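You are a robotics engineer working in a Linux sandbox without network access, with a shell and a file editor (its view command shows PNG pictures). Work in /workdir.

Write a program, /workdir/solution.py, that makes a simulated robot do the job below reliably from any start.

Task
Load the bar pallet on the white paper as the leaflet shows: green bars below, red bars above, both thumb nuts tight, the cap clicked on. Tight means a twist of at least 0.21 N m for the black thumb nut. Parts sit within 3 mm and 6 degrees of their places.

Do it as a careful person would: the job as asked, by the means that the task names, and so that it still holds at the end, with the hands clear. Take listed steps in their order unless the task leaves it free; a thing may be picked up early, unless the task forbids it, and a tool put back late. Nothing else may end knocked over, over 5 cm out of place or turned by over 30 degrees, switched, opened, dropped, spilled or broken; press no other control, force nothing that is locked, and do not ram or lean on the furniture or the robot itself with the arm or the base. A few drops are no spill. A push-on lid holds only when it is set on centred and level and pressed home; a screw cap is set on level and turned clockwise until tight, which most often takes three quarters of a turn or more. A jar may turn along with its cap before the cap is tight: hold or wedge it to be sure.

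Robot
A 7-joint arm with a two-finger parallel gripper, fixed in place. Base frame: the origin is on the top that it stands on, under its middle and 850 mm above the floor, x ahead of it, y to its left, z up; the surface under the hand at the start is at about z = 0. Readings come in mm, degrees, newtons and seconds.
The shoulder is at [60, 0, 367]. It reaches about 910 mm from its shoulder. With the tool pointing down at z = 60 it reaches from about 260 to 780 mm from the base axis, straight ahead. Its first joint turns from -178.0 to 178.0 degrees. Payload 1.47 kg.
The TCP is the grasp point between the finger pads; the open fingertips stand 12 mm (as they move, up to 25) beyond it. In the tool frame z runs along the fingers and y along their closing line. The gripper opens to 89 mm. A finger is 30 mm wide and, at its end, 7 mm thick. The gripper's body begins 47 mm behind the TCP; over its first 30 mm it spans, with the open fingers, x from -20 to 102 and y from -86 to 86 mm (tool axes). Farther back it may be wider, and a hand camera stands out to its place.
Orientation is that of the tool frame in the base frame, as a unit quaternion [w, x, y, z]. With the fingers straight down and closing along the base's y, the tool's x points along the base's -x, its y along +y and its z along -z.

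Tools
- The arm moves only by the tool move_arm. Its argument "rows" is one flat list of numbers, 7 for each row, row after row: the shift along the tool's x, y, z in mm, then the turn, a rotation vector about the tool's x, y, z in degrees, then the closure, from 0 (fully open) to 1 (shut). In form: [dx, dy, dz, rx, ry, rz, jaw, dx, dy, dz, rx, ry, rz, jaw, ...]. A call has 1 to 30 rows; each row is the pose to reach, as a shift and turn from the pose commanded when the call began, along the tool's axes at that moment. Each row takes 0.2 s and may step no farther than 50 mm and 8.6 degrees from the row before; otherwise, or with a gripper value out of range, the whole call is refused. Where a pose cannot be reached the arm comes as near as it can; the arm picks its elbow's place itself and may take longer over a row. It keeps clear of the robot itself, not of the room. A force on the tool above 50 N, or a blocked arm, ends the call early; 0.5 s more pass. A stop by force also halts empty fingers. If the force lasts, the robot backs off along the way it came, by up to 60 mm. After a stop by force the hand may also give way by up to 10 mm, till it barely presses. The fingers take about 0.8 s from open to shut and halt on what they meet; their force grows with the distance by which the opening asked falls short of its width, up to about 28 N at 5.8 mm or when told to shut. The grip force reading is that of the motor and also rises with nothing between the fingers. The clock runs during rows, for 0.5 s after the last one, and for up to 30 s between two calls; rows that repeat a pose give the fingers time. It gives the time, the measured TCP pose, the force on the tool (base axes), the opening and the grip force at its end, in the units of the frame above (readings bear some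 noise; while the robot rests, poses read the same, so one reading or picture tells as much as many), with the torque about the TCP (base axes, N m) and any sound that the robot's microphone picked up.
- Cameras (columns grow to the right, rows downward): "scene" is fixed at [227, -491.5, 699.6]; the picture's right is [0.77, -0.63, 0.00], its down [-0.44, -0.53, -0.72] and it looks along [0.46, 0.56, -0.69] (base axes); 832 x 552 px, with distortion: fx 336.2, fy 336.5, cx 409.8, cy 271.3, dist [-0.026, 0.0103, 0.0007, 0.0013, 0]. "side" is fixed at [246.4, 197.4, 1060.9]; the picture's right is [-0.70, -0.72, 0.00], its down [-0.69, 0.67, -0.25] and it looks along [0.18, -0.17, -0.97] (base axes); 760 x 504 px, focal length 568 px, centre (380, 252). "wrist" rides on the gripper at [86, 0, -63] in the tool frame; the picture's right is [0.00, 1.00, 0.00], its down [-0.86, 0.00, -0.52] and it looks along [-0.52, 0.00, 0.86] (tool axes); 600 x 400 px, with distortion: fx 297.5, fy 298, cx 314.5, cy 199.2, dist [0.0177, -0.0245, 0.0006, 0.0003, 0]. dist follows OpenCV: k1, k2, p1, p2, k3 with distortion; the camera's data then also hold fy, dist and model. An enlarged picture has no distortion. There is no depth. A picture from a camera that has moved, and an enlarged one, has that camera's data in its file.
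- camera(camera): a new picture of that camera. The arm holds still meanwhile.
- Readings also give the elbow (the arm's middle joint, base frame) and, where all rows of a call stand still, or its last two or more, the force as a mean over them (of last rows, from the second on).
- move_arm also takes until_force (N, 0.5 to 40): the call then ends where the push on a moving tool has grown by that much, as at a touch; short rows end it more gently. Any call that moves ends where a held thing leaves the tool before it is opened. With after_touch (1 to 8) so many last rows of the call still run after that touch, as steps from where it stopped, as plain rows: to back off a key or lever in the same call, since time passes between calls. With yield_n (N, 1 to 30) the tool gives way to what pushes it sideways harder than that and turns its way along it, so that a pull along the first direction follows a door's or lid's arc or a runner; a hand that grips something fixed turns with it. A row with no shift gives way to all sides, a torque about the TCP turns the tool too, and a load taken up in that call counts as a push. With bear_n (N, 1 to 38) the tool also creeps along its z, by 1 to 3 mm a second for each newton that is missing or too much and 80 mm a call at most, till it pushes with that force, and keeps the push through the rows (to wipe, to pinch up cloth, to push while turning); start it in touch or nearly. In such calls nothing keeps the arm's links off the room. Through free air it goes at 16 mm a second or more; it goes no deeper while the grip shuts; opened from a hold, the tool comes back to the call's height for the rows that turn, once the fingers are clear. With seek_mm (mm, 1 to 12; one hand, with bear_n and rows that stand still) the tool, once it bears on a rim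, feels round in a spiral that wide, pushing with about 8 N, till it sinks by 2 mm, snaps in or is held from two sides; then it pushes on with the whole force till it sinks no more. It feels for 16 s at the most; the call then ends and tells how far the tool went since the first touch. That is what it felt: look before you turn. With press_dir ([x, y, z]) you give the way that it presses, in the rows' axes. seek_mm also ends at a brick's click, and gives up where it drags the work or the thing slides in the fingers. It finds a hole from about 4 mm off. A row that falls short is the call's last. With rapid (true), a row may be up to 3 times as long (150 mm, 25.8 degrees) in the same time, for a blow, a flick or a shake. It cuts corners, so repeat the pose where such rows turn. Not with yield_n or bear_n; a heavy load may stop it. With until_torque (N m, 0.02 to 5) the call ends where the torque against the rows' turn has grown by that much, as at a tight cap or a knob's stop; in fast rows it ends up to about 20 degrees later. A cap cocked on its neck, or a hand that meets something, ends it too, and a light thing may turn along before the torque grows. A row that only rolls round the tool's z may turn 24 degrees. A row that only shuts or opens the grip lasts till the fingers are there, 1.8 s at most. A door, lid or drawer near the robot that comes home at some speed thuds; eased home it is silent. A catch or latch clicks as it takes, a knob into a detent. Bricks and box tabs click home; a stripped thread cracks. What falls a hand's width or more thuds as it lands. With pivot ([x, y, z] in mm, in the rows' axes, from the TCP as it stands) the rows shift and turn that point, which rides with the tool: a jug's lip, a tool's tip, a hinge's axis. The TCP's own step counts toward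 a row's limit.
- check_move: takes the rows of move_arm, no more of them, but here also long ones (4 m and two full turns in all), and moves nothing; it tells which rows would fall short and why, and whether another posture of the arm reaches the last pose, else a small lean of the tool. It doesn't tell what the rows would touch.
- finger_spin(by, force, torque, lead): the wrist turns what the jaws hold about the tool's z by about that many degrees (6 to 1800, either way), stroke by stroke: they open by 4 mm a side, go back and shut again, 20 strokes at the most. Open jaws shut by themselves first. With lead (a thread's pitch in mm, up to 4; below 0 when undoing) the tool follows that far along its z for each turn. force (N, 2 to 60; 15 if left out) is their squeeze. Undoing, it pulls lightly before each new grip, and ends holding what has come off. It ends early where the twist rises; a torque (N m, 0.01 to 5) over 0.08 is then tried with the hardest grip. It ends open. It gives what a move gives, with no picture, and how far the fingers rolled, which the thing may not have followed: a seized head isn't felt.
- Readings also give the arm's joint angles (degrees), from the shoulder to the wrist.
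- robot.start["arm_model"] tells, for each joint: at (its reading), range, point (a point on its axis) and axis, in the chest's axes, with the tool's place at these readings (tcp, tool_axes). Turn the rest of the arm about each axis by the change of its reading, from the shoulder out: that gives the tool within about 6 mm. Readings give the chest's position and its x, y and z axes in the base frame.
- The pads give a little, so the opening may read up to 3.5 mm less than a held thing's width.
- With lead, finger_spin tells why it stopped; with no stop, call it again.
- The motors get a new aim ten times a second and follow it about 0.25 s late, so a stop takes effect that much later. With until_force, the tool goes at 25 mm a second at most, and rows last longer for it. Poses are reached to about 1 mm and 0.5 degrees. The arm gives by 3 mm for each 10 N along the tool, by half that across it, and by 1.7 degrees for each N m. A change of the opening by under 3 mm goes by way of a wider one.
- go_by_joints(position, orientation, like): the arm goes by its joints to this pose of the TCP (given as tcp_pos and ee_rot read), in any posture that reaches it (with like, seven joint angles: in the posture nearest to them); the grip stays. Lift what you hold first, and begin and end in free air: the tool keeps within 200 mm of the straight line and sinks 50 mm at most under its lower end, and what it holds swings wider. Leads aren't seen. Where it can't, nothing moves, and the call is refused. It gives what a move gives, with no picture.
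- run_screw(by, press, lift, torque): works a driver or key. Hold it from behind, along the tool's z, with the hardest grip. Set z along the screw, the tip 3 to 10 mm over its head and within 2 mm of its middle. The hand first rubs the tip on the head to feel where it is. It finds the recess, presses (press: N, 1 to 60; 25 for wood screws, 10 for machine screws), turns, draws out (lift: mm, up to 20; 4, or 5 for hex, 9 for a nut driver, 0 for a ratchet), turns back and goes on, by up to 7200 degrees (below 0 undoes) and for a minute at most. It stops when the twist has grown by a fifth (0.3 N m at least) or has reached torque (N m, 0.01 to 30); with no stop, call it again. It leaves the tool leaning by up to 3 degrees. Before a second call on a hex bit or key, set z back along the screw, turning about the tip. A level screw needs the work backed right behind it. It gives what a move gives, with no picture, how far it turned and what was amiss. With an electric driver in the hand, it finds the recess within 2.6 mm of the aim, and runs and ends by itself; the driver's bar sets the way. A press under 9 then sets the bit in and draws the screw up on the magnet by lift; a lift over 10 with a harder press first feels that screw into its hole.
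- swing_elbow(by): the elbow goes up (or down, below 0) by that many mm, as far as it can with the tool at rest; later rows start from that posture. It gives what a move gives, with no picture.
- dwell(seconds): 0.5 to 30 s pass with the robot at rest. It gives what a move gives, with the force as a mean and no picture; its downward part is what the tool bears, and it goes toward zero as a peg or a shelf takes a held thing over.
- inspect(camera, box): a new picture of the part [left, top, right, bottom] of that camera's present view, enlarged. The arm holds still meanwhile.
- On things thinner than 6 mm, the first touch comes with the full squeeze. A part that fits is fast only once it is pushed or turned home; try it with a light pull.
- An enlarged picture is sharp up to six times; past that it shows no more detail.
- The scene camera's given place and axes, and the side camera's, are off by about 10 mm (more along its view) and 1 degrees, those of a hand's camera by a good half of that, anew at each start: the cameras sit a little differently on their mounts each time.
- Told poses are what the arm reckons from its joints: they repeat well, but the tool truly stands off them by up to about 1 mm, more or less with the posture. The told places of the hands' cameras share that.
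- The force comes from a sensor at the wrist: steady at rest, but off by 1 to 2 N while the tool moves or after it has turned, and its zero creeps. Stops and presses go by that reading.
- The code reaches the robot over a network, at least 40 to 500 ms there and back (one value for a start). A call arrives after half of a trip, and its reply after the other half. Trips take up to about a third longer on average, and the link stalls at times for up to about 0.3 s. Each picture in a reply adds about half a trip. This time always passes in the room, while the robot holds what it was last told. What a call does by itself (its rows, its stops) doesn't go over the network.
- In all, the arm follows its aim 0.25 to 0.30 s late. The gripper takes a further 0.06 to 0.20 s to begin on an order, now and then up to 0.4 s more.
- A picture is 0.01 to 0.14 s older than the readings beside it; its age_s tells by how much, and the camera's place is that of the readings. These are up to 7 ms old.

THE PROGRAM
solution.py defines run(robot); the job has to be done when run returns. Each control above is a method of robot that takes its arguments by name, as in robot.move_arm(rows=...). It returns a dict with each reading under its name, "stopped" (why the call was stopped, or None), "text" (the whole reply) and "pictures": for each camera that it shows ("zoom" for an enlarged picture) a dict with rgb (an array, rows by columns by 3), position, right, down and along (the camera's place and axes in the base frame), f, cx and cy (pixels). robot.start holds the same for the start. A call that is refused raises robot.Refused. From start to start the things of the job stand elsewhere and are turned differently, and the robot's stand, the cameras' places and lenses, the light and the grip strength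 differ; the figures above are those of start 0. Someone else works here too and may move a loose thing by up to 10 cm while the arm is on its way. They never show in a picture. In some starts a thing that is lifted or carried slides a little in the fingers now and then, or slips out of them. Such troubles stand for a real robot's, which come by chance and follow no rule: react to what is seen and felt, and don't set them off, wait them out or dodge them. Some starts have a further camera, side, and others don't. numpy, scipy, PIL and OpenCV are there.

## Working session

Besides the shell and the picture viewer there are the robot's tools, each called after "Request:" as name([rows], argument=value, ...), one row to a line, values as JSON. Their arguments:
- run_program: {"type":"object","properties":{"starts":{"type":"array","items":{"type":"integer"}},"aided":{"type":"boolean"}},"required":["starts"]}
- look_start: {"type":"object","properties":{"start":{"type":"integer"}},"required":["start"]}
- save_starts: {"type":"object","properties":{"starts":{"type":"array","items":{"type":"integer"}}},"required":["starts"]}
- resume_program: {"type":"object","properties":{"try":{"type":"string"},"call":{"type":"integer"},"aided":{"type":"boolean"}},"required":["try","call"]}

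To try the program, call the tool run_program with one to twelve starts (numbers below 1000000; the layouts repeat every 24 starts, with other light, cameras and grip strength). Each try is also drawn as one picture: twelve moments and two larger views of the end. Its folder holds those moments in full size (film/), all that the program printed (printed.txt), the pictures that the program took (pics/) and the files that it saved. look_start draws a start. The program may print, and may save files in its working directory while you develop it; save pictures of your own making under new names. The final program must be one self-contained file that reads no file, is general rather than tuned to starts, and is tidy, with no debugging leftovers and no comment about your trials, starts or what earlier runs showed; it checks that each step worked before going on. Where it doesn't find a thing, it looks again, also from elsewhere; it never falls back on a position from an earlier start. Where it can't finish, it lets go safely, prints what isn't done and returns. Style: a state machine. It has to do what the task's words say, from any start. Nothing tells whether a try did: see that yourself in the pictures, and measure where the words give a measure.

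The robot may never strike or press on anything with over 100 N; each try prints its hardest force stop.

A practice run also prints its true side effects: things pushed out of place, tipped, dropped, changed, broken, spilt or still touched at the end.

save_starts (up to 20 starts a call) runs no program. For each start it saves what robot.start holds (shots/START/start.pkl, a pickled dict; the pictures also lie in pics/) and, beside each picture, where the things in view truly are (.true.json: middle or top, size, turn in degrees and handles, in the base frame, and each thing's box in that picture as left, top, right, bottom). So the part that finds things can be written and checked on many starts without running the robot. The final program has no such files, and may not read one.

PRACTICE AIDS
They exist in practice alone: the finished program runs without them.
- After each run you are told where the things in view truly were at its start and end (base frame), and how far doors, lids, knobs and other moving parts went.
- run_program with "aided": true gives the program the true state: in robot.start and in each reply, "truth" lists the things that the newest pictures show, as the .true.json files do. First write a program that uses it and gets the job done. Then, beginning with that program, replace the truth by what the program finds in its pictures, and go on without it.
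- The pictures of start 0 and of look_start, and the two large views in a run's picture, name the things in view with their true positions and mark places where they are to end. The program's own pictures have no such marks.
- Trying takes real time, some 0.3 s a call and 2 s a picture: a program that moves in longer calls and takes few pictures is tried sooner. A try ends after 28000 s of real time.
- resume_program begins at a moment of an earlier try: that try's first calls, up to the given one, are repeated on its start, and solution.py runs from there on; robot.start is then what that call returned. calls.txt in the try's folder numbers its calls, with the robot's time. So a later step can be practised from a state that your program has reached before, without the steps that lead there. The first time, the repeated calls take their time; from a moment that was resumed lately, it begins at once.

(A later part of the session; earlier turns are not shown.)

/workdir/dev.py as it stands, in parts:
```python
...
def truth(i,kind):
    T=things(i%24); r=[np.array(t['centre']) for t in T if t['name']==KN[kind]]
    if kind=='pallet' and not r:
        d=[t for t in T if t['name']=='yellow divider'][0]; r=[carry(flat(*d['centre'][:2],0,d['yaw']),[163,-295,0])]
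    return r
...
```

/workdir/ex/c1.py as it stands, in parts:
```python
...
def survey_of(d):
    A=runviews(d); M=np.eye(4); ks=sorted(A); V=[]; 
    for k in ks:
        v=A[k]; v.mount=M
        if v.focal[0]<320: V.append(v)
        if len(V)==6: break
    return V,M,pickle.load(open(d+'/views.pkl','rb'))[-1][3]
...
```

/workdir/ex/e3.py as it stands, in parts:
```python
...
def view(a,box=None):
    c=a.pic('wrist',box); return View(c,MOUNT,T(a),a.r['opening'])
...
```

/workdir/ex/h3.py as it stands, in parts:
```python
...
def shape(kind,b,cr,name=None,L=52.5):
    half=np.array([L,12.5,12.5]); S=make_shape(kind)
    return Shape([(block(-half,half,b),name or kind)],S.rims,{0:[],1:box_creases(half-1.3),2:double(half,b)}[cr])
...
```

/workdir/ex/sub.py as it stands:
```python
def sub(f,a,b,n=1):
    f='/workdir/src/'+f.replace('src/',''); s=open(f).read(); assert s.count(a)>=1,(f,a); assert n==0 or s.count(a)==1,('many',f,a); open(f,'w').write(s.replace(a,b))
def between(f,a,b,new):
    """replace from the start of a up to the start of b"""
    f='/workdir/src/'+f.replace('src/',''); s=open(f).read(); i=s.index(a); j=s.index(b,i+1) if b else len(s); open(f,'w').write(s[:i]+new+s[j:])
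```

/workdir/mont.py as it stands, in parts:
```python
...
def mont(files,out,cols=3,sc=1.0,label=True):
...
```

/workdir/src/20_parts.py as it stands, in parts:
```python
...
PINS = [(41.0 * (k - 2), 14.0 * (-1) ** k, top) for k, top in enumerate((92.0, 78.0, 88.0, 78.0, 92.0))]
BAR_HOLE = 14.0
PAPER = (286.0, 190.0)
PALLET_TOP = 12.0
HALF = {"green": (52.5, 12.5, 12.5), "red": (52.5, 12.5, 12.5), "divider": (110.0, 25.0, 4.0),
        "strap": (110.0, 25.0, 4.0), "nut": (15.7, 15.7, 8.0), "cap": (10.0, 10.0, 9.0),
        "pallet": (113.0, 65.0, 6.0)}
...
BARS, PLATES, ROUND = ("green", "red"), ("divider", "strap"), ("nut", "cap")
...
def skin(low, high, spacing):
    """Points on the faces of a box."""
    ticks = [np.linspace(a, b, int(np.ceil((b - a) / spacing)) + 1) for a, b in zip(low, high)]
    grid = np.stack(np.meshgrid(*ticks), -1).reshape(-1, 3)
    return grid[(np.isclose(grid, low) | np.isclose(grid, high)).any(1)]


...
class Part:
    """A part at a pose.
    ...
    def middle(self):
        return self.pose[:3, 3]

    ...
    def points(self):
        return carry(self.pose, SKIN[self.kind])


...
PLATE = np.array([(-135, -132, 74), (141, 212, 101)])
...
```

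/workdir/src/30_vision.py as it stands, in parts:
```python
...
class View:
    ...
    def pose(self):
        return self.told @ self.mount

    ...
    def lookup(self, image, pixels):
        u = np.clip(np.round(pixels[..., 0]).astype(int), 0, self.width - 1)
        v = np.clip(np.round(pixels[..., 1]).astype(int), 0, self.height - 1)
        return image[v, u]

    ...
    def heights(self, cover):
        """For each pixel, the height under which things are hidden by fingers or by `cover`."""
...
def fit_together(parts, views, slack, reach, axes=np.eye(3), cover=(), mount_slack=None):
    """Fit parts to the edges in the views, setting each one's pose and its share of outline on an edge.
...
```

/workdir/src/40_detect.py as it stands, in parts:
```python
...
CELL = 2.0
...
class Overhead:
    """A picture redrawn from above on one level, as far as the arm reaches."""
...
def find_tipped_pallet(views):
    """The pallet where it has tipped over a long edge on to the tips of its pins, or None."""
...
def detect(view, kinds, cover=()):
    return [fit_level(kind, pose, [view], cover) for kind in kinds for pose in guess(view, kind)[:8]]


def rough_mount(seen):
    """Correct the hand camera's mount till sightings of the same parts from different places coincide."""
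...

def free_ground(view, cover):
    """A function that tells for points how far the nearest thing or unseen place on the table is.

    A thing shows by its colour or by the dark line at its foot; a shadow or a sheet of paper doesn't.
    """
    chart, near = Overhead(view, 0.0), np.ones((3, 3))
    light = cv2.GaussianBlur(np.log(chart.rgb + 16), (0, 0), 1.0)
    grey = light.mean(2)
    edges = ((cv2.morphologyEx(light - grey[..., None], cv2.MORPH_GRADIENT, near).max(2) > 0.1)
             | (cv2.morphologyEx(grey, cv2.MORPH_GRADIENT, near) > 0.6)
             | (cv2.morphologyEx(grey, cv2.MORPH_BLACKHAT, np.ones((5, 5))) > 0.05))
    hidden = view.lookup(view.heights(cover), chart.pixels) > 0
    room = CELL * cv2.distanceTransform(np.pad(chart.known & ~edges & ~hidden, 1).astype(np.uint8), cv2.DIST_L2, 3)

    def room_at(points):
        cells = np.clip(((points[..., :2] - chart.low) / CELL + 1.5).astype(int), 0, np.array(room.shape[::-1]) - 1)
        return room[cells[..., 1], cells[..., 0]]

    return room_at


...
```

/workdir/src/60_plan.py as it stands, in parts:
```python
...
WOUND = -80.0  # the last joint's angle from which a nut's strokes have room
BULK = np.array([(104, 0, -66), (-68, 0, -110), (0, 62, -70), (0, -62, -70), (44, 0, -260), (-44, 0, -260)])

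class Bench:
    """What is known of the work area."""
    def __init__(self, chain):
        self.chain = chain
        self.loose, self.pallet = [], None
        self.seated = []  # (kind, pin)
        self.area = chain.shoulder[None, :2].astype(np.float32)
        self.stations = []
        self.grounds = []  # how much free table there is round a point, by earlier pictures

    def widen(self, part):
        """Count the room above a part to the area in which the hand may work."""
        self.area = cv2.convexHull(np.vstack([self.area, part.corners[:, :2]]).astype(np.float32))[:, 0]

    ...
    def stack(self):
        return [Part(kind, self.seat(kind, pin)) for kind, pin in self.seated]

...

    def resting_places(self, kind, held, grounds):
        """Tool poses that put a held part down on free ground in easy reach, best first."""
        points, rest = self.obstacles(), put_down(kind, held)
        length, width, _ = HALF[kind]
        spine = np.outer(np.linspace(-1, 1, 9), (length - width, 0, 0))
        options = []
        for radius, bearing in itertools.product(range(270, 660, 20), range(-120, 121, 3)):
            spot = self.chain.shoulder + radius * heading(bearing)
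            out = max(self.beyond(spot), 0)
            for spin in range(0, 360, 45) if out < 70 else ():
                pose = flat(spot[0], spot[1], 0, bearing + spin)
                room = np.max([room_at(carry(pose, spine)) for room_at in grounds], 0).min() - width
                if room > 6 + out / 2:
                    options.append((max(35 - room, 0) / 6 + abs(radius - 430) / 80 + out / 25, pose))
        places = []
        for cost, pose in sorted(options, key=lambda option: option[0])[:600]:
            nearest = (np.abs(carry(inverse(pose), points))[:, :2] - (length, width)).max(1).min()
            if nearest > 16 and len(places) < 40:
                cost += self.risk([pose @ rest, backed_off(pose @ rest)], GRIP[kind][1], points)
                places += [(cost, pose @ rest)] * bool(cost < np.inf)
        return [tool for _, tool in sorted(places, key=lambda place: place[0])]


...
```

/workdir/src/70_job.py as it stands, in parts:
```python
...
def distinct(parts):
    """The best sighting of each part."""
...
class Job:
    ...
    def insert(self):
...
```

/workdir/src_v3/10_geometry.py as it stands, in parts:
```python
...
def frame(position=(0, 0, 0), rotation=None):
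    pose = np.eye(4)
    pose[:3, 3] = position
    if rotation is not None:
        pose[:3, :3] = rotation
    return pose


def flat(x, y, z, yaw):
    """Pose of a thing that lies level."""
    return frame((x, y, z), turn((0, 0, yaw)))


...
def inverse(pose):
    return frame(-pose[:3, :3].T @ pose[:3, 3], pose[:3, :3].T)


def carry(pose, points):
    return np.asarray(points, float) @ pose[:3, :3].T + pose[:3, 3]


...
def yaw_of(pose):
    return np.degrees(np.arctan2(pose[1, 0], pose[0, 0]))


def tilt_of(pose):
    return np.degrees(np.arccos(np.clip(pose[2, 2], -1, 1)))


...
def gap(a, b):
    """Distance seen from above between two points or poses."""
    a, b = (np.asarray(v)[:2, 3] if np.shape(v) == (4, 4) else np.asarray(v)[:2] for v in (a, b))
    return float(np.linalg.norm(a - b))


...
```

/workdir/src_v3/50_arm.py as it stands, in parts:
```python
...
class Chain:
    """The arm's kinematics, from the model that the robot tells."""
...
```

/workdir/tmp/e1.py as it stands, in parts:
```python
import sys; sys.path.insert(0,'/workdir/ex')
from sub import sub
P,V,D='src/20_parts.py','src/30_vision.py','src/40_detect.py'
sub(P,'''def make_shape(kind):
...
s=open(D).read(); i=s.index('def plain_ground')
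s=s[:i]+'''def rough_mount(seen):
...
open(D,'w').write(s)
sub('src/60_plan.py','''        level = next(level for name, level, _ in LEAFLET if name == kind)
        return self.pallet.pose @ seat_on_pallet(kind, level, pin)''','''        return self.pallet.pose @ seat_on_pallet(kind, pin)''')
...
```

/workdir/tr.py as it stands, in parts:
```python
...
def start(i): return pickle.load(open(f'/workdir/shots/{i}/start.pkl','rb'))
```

View /workdir/tmp/b.png

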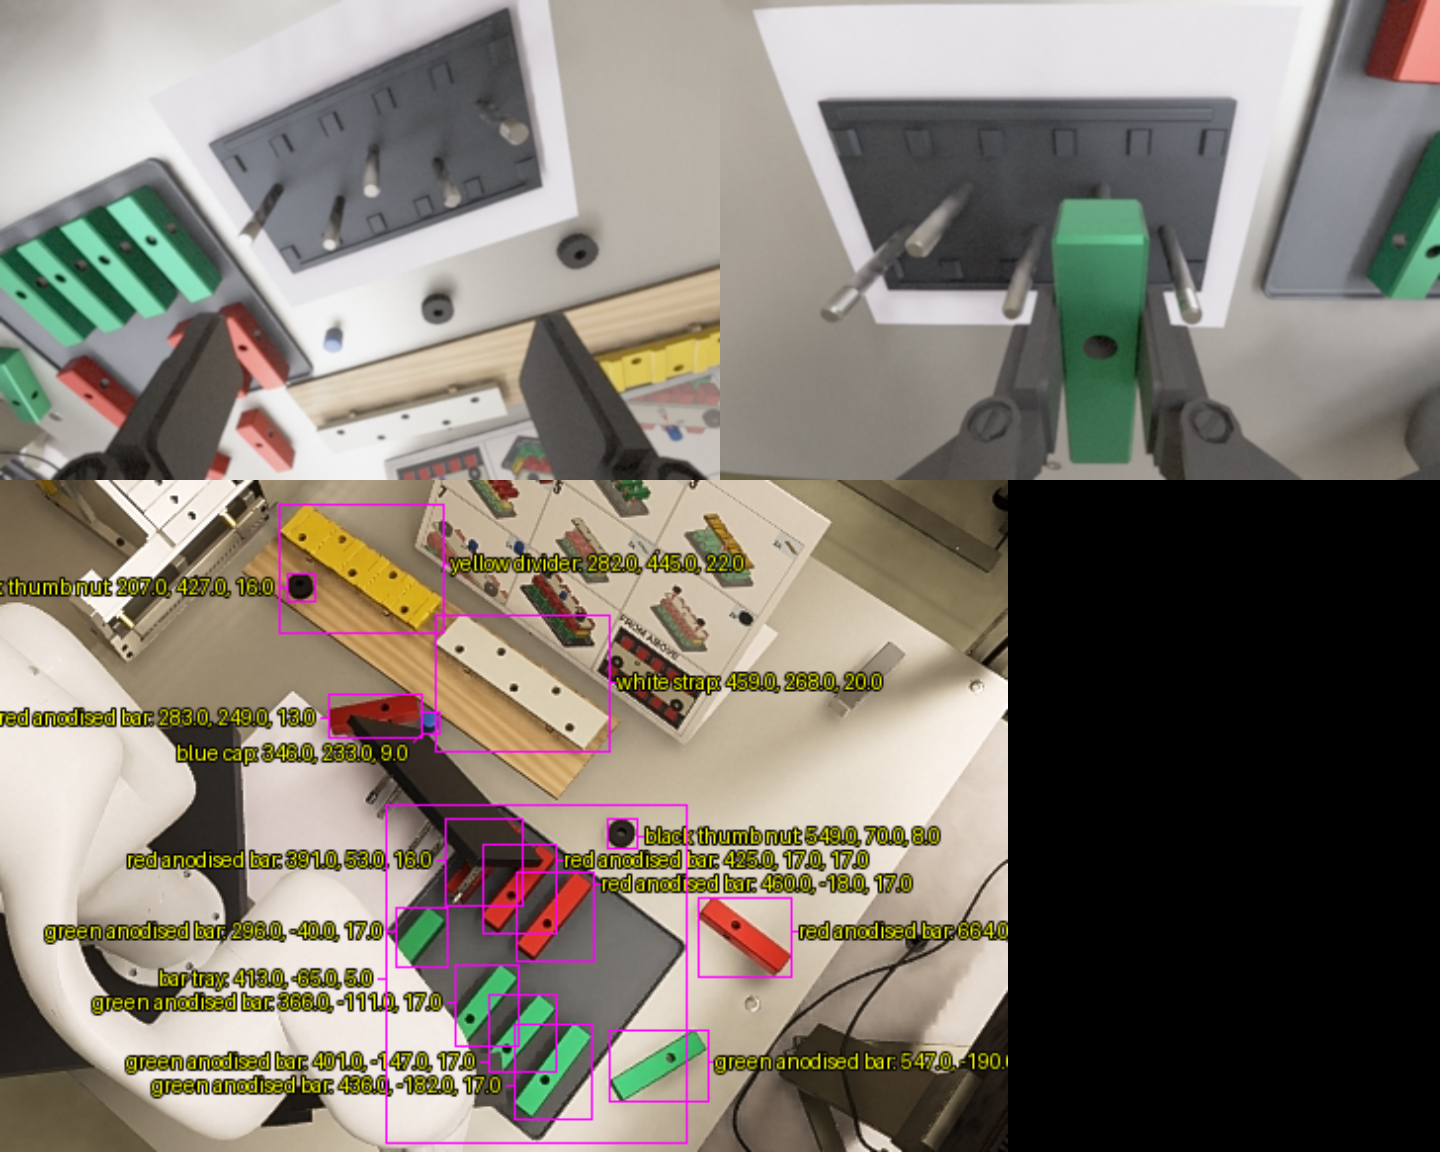

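```bash
cd /workdir && cat > tmp/e.py <<'E'
import sys; sys.path.insert(0,'/workdir/ex')
from sub import *
sub('20_parts.py','PAPER = (286.0, 190.0)\n','')
between('40_detect.py','def free_ground(',None,'''class Ground:
    """The table as one picture shows it, where the solids in `cover` don't hide it.

    A thing shows by its colour or by the dark line at its foot; a shadow or a sheet of paper doesn't.
    """

    def __init__(self, view, cover):
        chart, near = Overhead(view, 0.0), np.ones((3, 3))
        light = cv2.GaussianBlur(np.log(chart.rgb + 16), (0, 0), 1.0)
        grey = light.mean(2)
        edges = ((cv2.morphologyEx(light - grey[..., None], cv2.MORPH_GRADIENT, near).max(2) > 0.1)
                 | (cv2.morphologyEx(grey, cv2.MORPH_GRADIENT, near) > 0.6)
                 | (cv2.morphologyEx(grey, cv2.MORPH_BLACKHAT, np.ones((5, 5))) > 0.05))
        seen = chart.known & (view.lookup(view.heights(cover), chart.pixels) <= 0)
        room, sight = (CELL * cv2.distanceTransform(np.pad(mask, 1).astype(np.uint8), cv2.DIST_L2, 3)
                       for mask in (seen & ~edges, seen))
        self.low, self.layers = chart.low, np.array([room, sight, np.pad(light.min(2), 1)])

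    def at(self, points):
        """For points: the distance to a thing or an unseen place, that to an unseen place, and the whiteness."""
        cells = np.clip(((points[..., :2] - self.low) / CELL + 1.5).astype(int), 0, np.array(self.layers.shape[:0:-1]) - 1)
        return self.layers[:, cells[..., 1], cells[..., 0]]

''')
sub('60_plan.py','np.max([room_at(carry(pose, spine)) for room_at in grounds], 0)','np.max([ground.at(carry(pose, spine))[0] for ground in grounds], 0)')
sub('60_plan.py','''        self.grounds = []  # how much free table there is round a point, by earlier pictures
''','''        self.grounds = []
        self.berth = None  # where the pallet is to be put, if it can't be loaded where it is
''')
sub('60_plan.py','''    def resting_places(''','''    def leeway(self, middles, yaw):
        """By how much a pallet with its middle at these places is clear of the stand and within the hand's reach."""
        pins = middles[..., None, :2] + carry(flat(0, 0, 0, yaw), PINS)[:, :2]
        radii = np.linalg.norm(pins - self.chain.shoulder[:2], axis=-1)
        load = middles[..., None, :2] + carry(flat(0, 0, 0, yaw), skin((-96, -53, 0), (96, 53, 0), 16))[:, :2]
        outside = np.linalg.norm(np.maximum(np.maximum(PLATE[0, :2] - load, load - PLATE[1, :2]), 0), axis=-1)
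        return np.min([(radii - PIN_RADII).min(-1), 690 - radii.max(-1), 4 * outside.min(-1) - 16], 0)

    def berths(self, grounds, clearing):
        """Poses in which the pallet can be loaded, best first: on free, white ground and near where it is.

        `clearing` is the cost of each loose part that has to be moved first.
        """
        step, here = 4.0, self.pallet.pose
        ticks = step * np.arange(-90, 91)
        grid = np.stack([*np.meshgrid(here[0, 3] + ticks, here[1, 3] + ticks), np.zeros((len(ticks),) * 2)], -1)
        room, sight, white = np.stack([ground.at(grid) for ground in grounds], 1)
        free = room > 5
        blocked = (sight > 9).any(0) & ~free.any(0)
        white = (white * free).sum(0) / np.maximum(free.sum(0), 1)
        usual, bright = np.percentile(white[free.any(0)], (50, 90))
        white = np.where(free.any(0), np.clip(white - bright, -0.5, 0), usual - bright)
        options = []
        for yaw in yaw_of(here) + np.arange(-180, 180, 5):
            local = np.abs(carry(inverse(flat(*here[:2, 3], 0, yaw)), grid[56:-56, 56:-56])[..., :2])
            under = cv2.filter2D(np.dstack([blocked, white]), -1, (local <= HALF["pallet"][:2]).all(2).astype(float))
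            middles, under = grid[34:-34:2, 34:-34:2], under[34:-34:2, 34:-34:2]
            cost = (under @ (1 / 8, -1 / 300) + np.linalg.norm(middles[..., :2] - here[:2, 3], axis=2) / 200
                    + abs(yaw - yaw_of(here)) / 60)
            fits = self.leeway(middles, yaw) > 8
            options += [(cost[fits][k], flat(*middles[fits][k], yaw)) for k in np.argsort(cost[fits])[:40]]
        options = sorted(options, key=lambda option: option[0])[:500]
        options = [(cost + clearing * len(self.lying_at(pose, 8)), pose) for cost, pose in options]
        return [pose for _, pose in sorted(options, key=lambda option: option[0])]

    def lying_at(self, pose, margin):
        """The loose parts within a margin of the room that the pallet takes at a pose."""
        half = np.add(HALF["pallet"][:2], margin)
        return [part for part in self.loose if (np.abs(carry(inverse(pose), part.points)[:, :2]) < half).all(1).any()]

    def resting_places(''')
sub('60_plan.py','BULK = np','PIN_RADII = (218, 197, 218, 197, 218)  # the least distance from the base\'s axis at which each pin can be loaded\nBULK = np')
E
python3 tmp/e.py && cat > ex/b1.py <<'E'
import sys,glob; sys.path.insert(0,'/workdir'); sys.path.insert(0,'/workdir/ex')
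from dev import *
from c1 import survey_of
def make(d):
    V,M,old=survey_of('runs/'+d); seen=[p for v in V for p in detect(v,[k for k in HALF if k not in ROUND]) if p.share>.3 and gap(p.middle,(60,0))<840]
    rough_mount(seen)
    parts=[Part(p.kind,p.pose) for p in distinct(seen) if p.share>.62]
    for reach in (5,3): fit_together(parts,V,(8,8,3,.7,.7,3),reach,mount_slack=(5,5,5,.7,.7,.7))
    n=int(d.split('start')[1]); b=Bench(Chain(start(n%24)))
    P=[p for p in parts if p.kind=='pallet' and p.share>.65 and p.score>150]
    b.pallet=max(P,key=lambda p:p.score) if P else find_tipped_pallet(V)
    b.loose=[p for p in parts if p.kind!='pallet' and p.share>.55 and p.agreed>.35]+[Part(k,frame(c)) for k in ROUND for c in truth(n,k)]
    pickle.dump((M,b.pallet.pose,[(p.kind,p.pose) for p in b.loose]),open('tmp/bench_%s.pkl'%d,'wb'))
def load(d):
    if not os.path.exists('tmp/bench_%s.pkl'%d): make(d)
    M0,pp,lo=pickle.load(open('tmp/bench_%s.pkl'%d,'rb')); V,M,_=survey_of('runs/'+d); M[:]=M0
    b=Bench(Chain(start(int(d.split('start')[1])%24))); b.pallet=Part('pallet',pp); b.loose=[Part(*a) for a in lo]
    for p in b.loose+[b.pallet]: b.widen(p)
    b.stations=[np.array([400,-50,0.]),np.array([400,200,0.])]
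    b.grounds=[Ground(v,[p.points for p in b.loose+[b.pallet]]) for v in V]
    return b,V
def picture(b,poses):
    g=np.stack([*np.meshgrid(np.arange(40,640,1.5),np.arange(450,-150,-1.5)),np.zeros((400,400))],-1)
    room,sight,white=np.stack([x.at(g) for x in b.grounds],1); free=room>5; bl=(sight>9).any(0)&~free.any(0)
    w=(white*free).sum(0)/np.maximum(free.sum(0),1); im=np.dstack([np.clip(np.exp(w)-16,0,255)]*3).astype(np.uint8); im[~free.any(0)]=(120,40,0); im[bl]=(0,0,200)
    px=lambda p:np.c_[(p[:,0]-40)/1.5,(450-p[:,1])/1.5].astype(np.int32)
    cv2.rectangle(im,*map(tuple,px(PLATE).tolist()),(0,200,255))
    for p in b.loose: cv2.polylines(im,[cv2.convexHull(px(p.corners))],True,(255,0,255))
    for T,c in zip(poses,((0,255,0),(255,255,0),(0,255,255))):
        cv2.polylines(im,[cv2.convexHull(px(Part('pallet',T).corners))],True,c)
        for q in px(carry(T,PINS)): cv2.circle(im,tuple(q.tolist()),3,c)
    return im
RUNS=['014_start6','014_start8','014_start12','014_start16','014_start21','016_start14']
if __name__=='__main__':
    ims=[]
    for d in RUNS:
        b,V=load(d); t=time.time(); B=b.berths(b.grounds,.4); print(d,b.pallet.middle.round(),round(yaw_of(b.pallet.pose)),round(tilt_of(b.pallet.pose)),'->',B[0][:2,3].round(),round(yaw_of(B[0])),[p.kind for p in b.lying_at(B[0],14)],'%.1fs'%(time.time()-t),flush=True)
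        ims.append(picture(b,B[:1]))
    mont(ims,'tmp/a.png',3)
E
python3 ex/b1.py
```

```text
014_start6 [363. 129.  74.] 132 122 -> [251. 145.] 132 ['nut', 'nut'] 2.3s
014_start8 [352. 142.  77.] 125 123 -> [256. 142.] 125 [] 2.2s
014_start12 [326. 128.  76.] 147 123 -> [238. 176.] 127 [] 2.1s
014_start16 [362. 121.  80.] 122 123 -> [258. 137.] 122 ['red'] 2.1s
014_start21 [336. 122.  77.] 143 123 -> [256. 154.] 143 [] 2.4s
016_start14 [331.  25.  -1.] 45 0 -> [395. -95.] 45 ['nut', 'nut'] 1.6s
```

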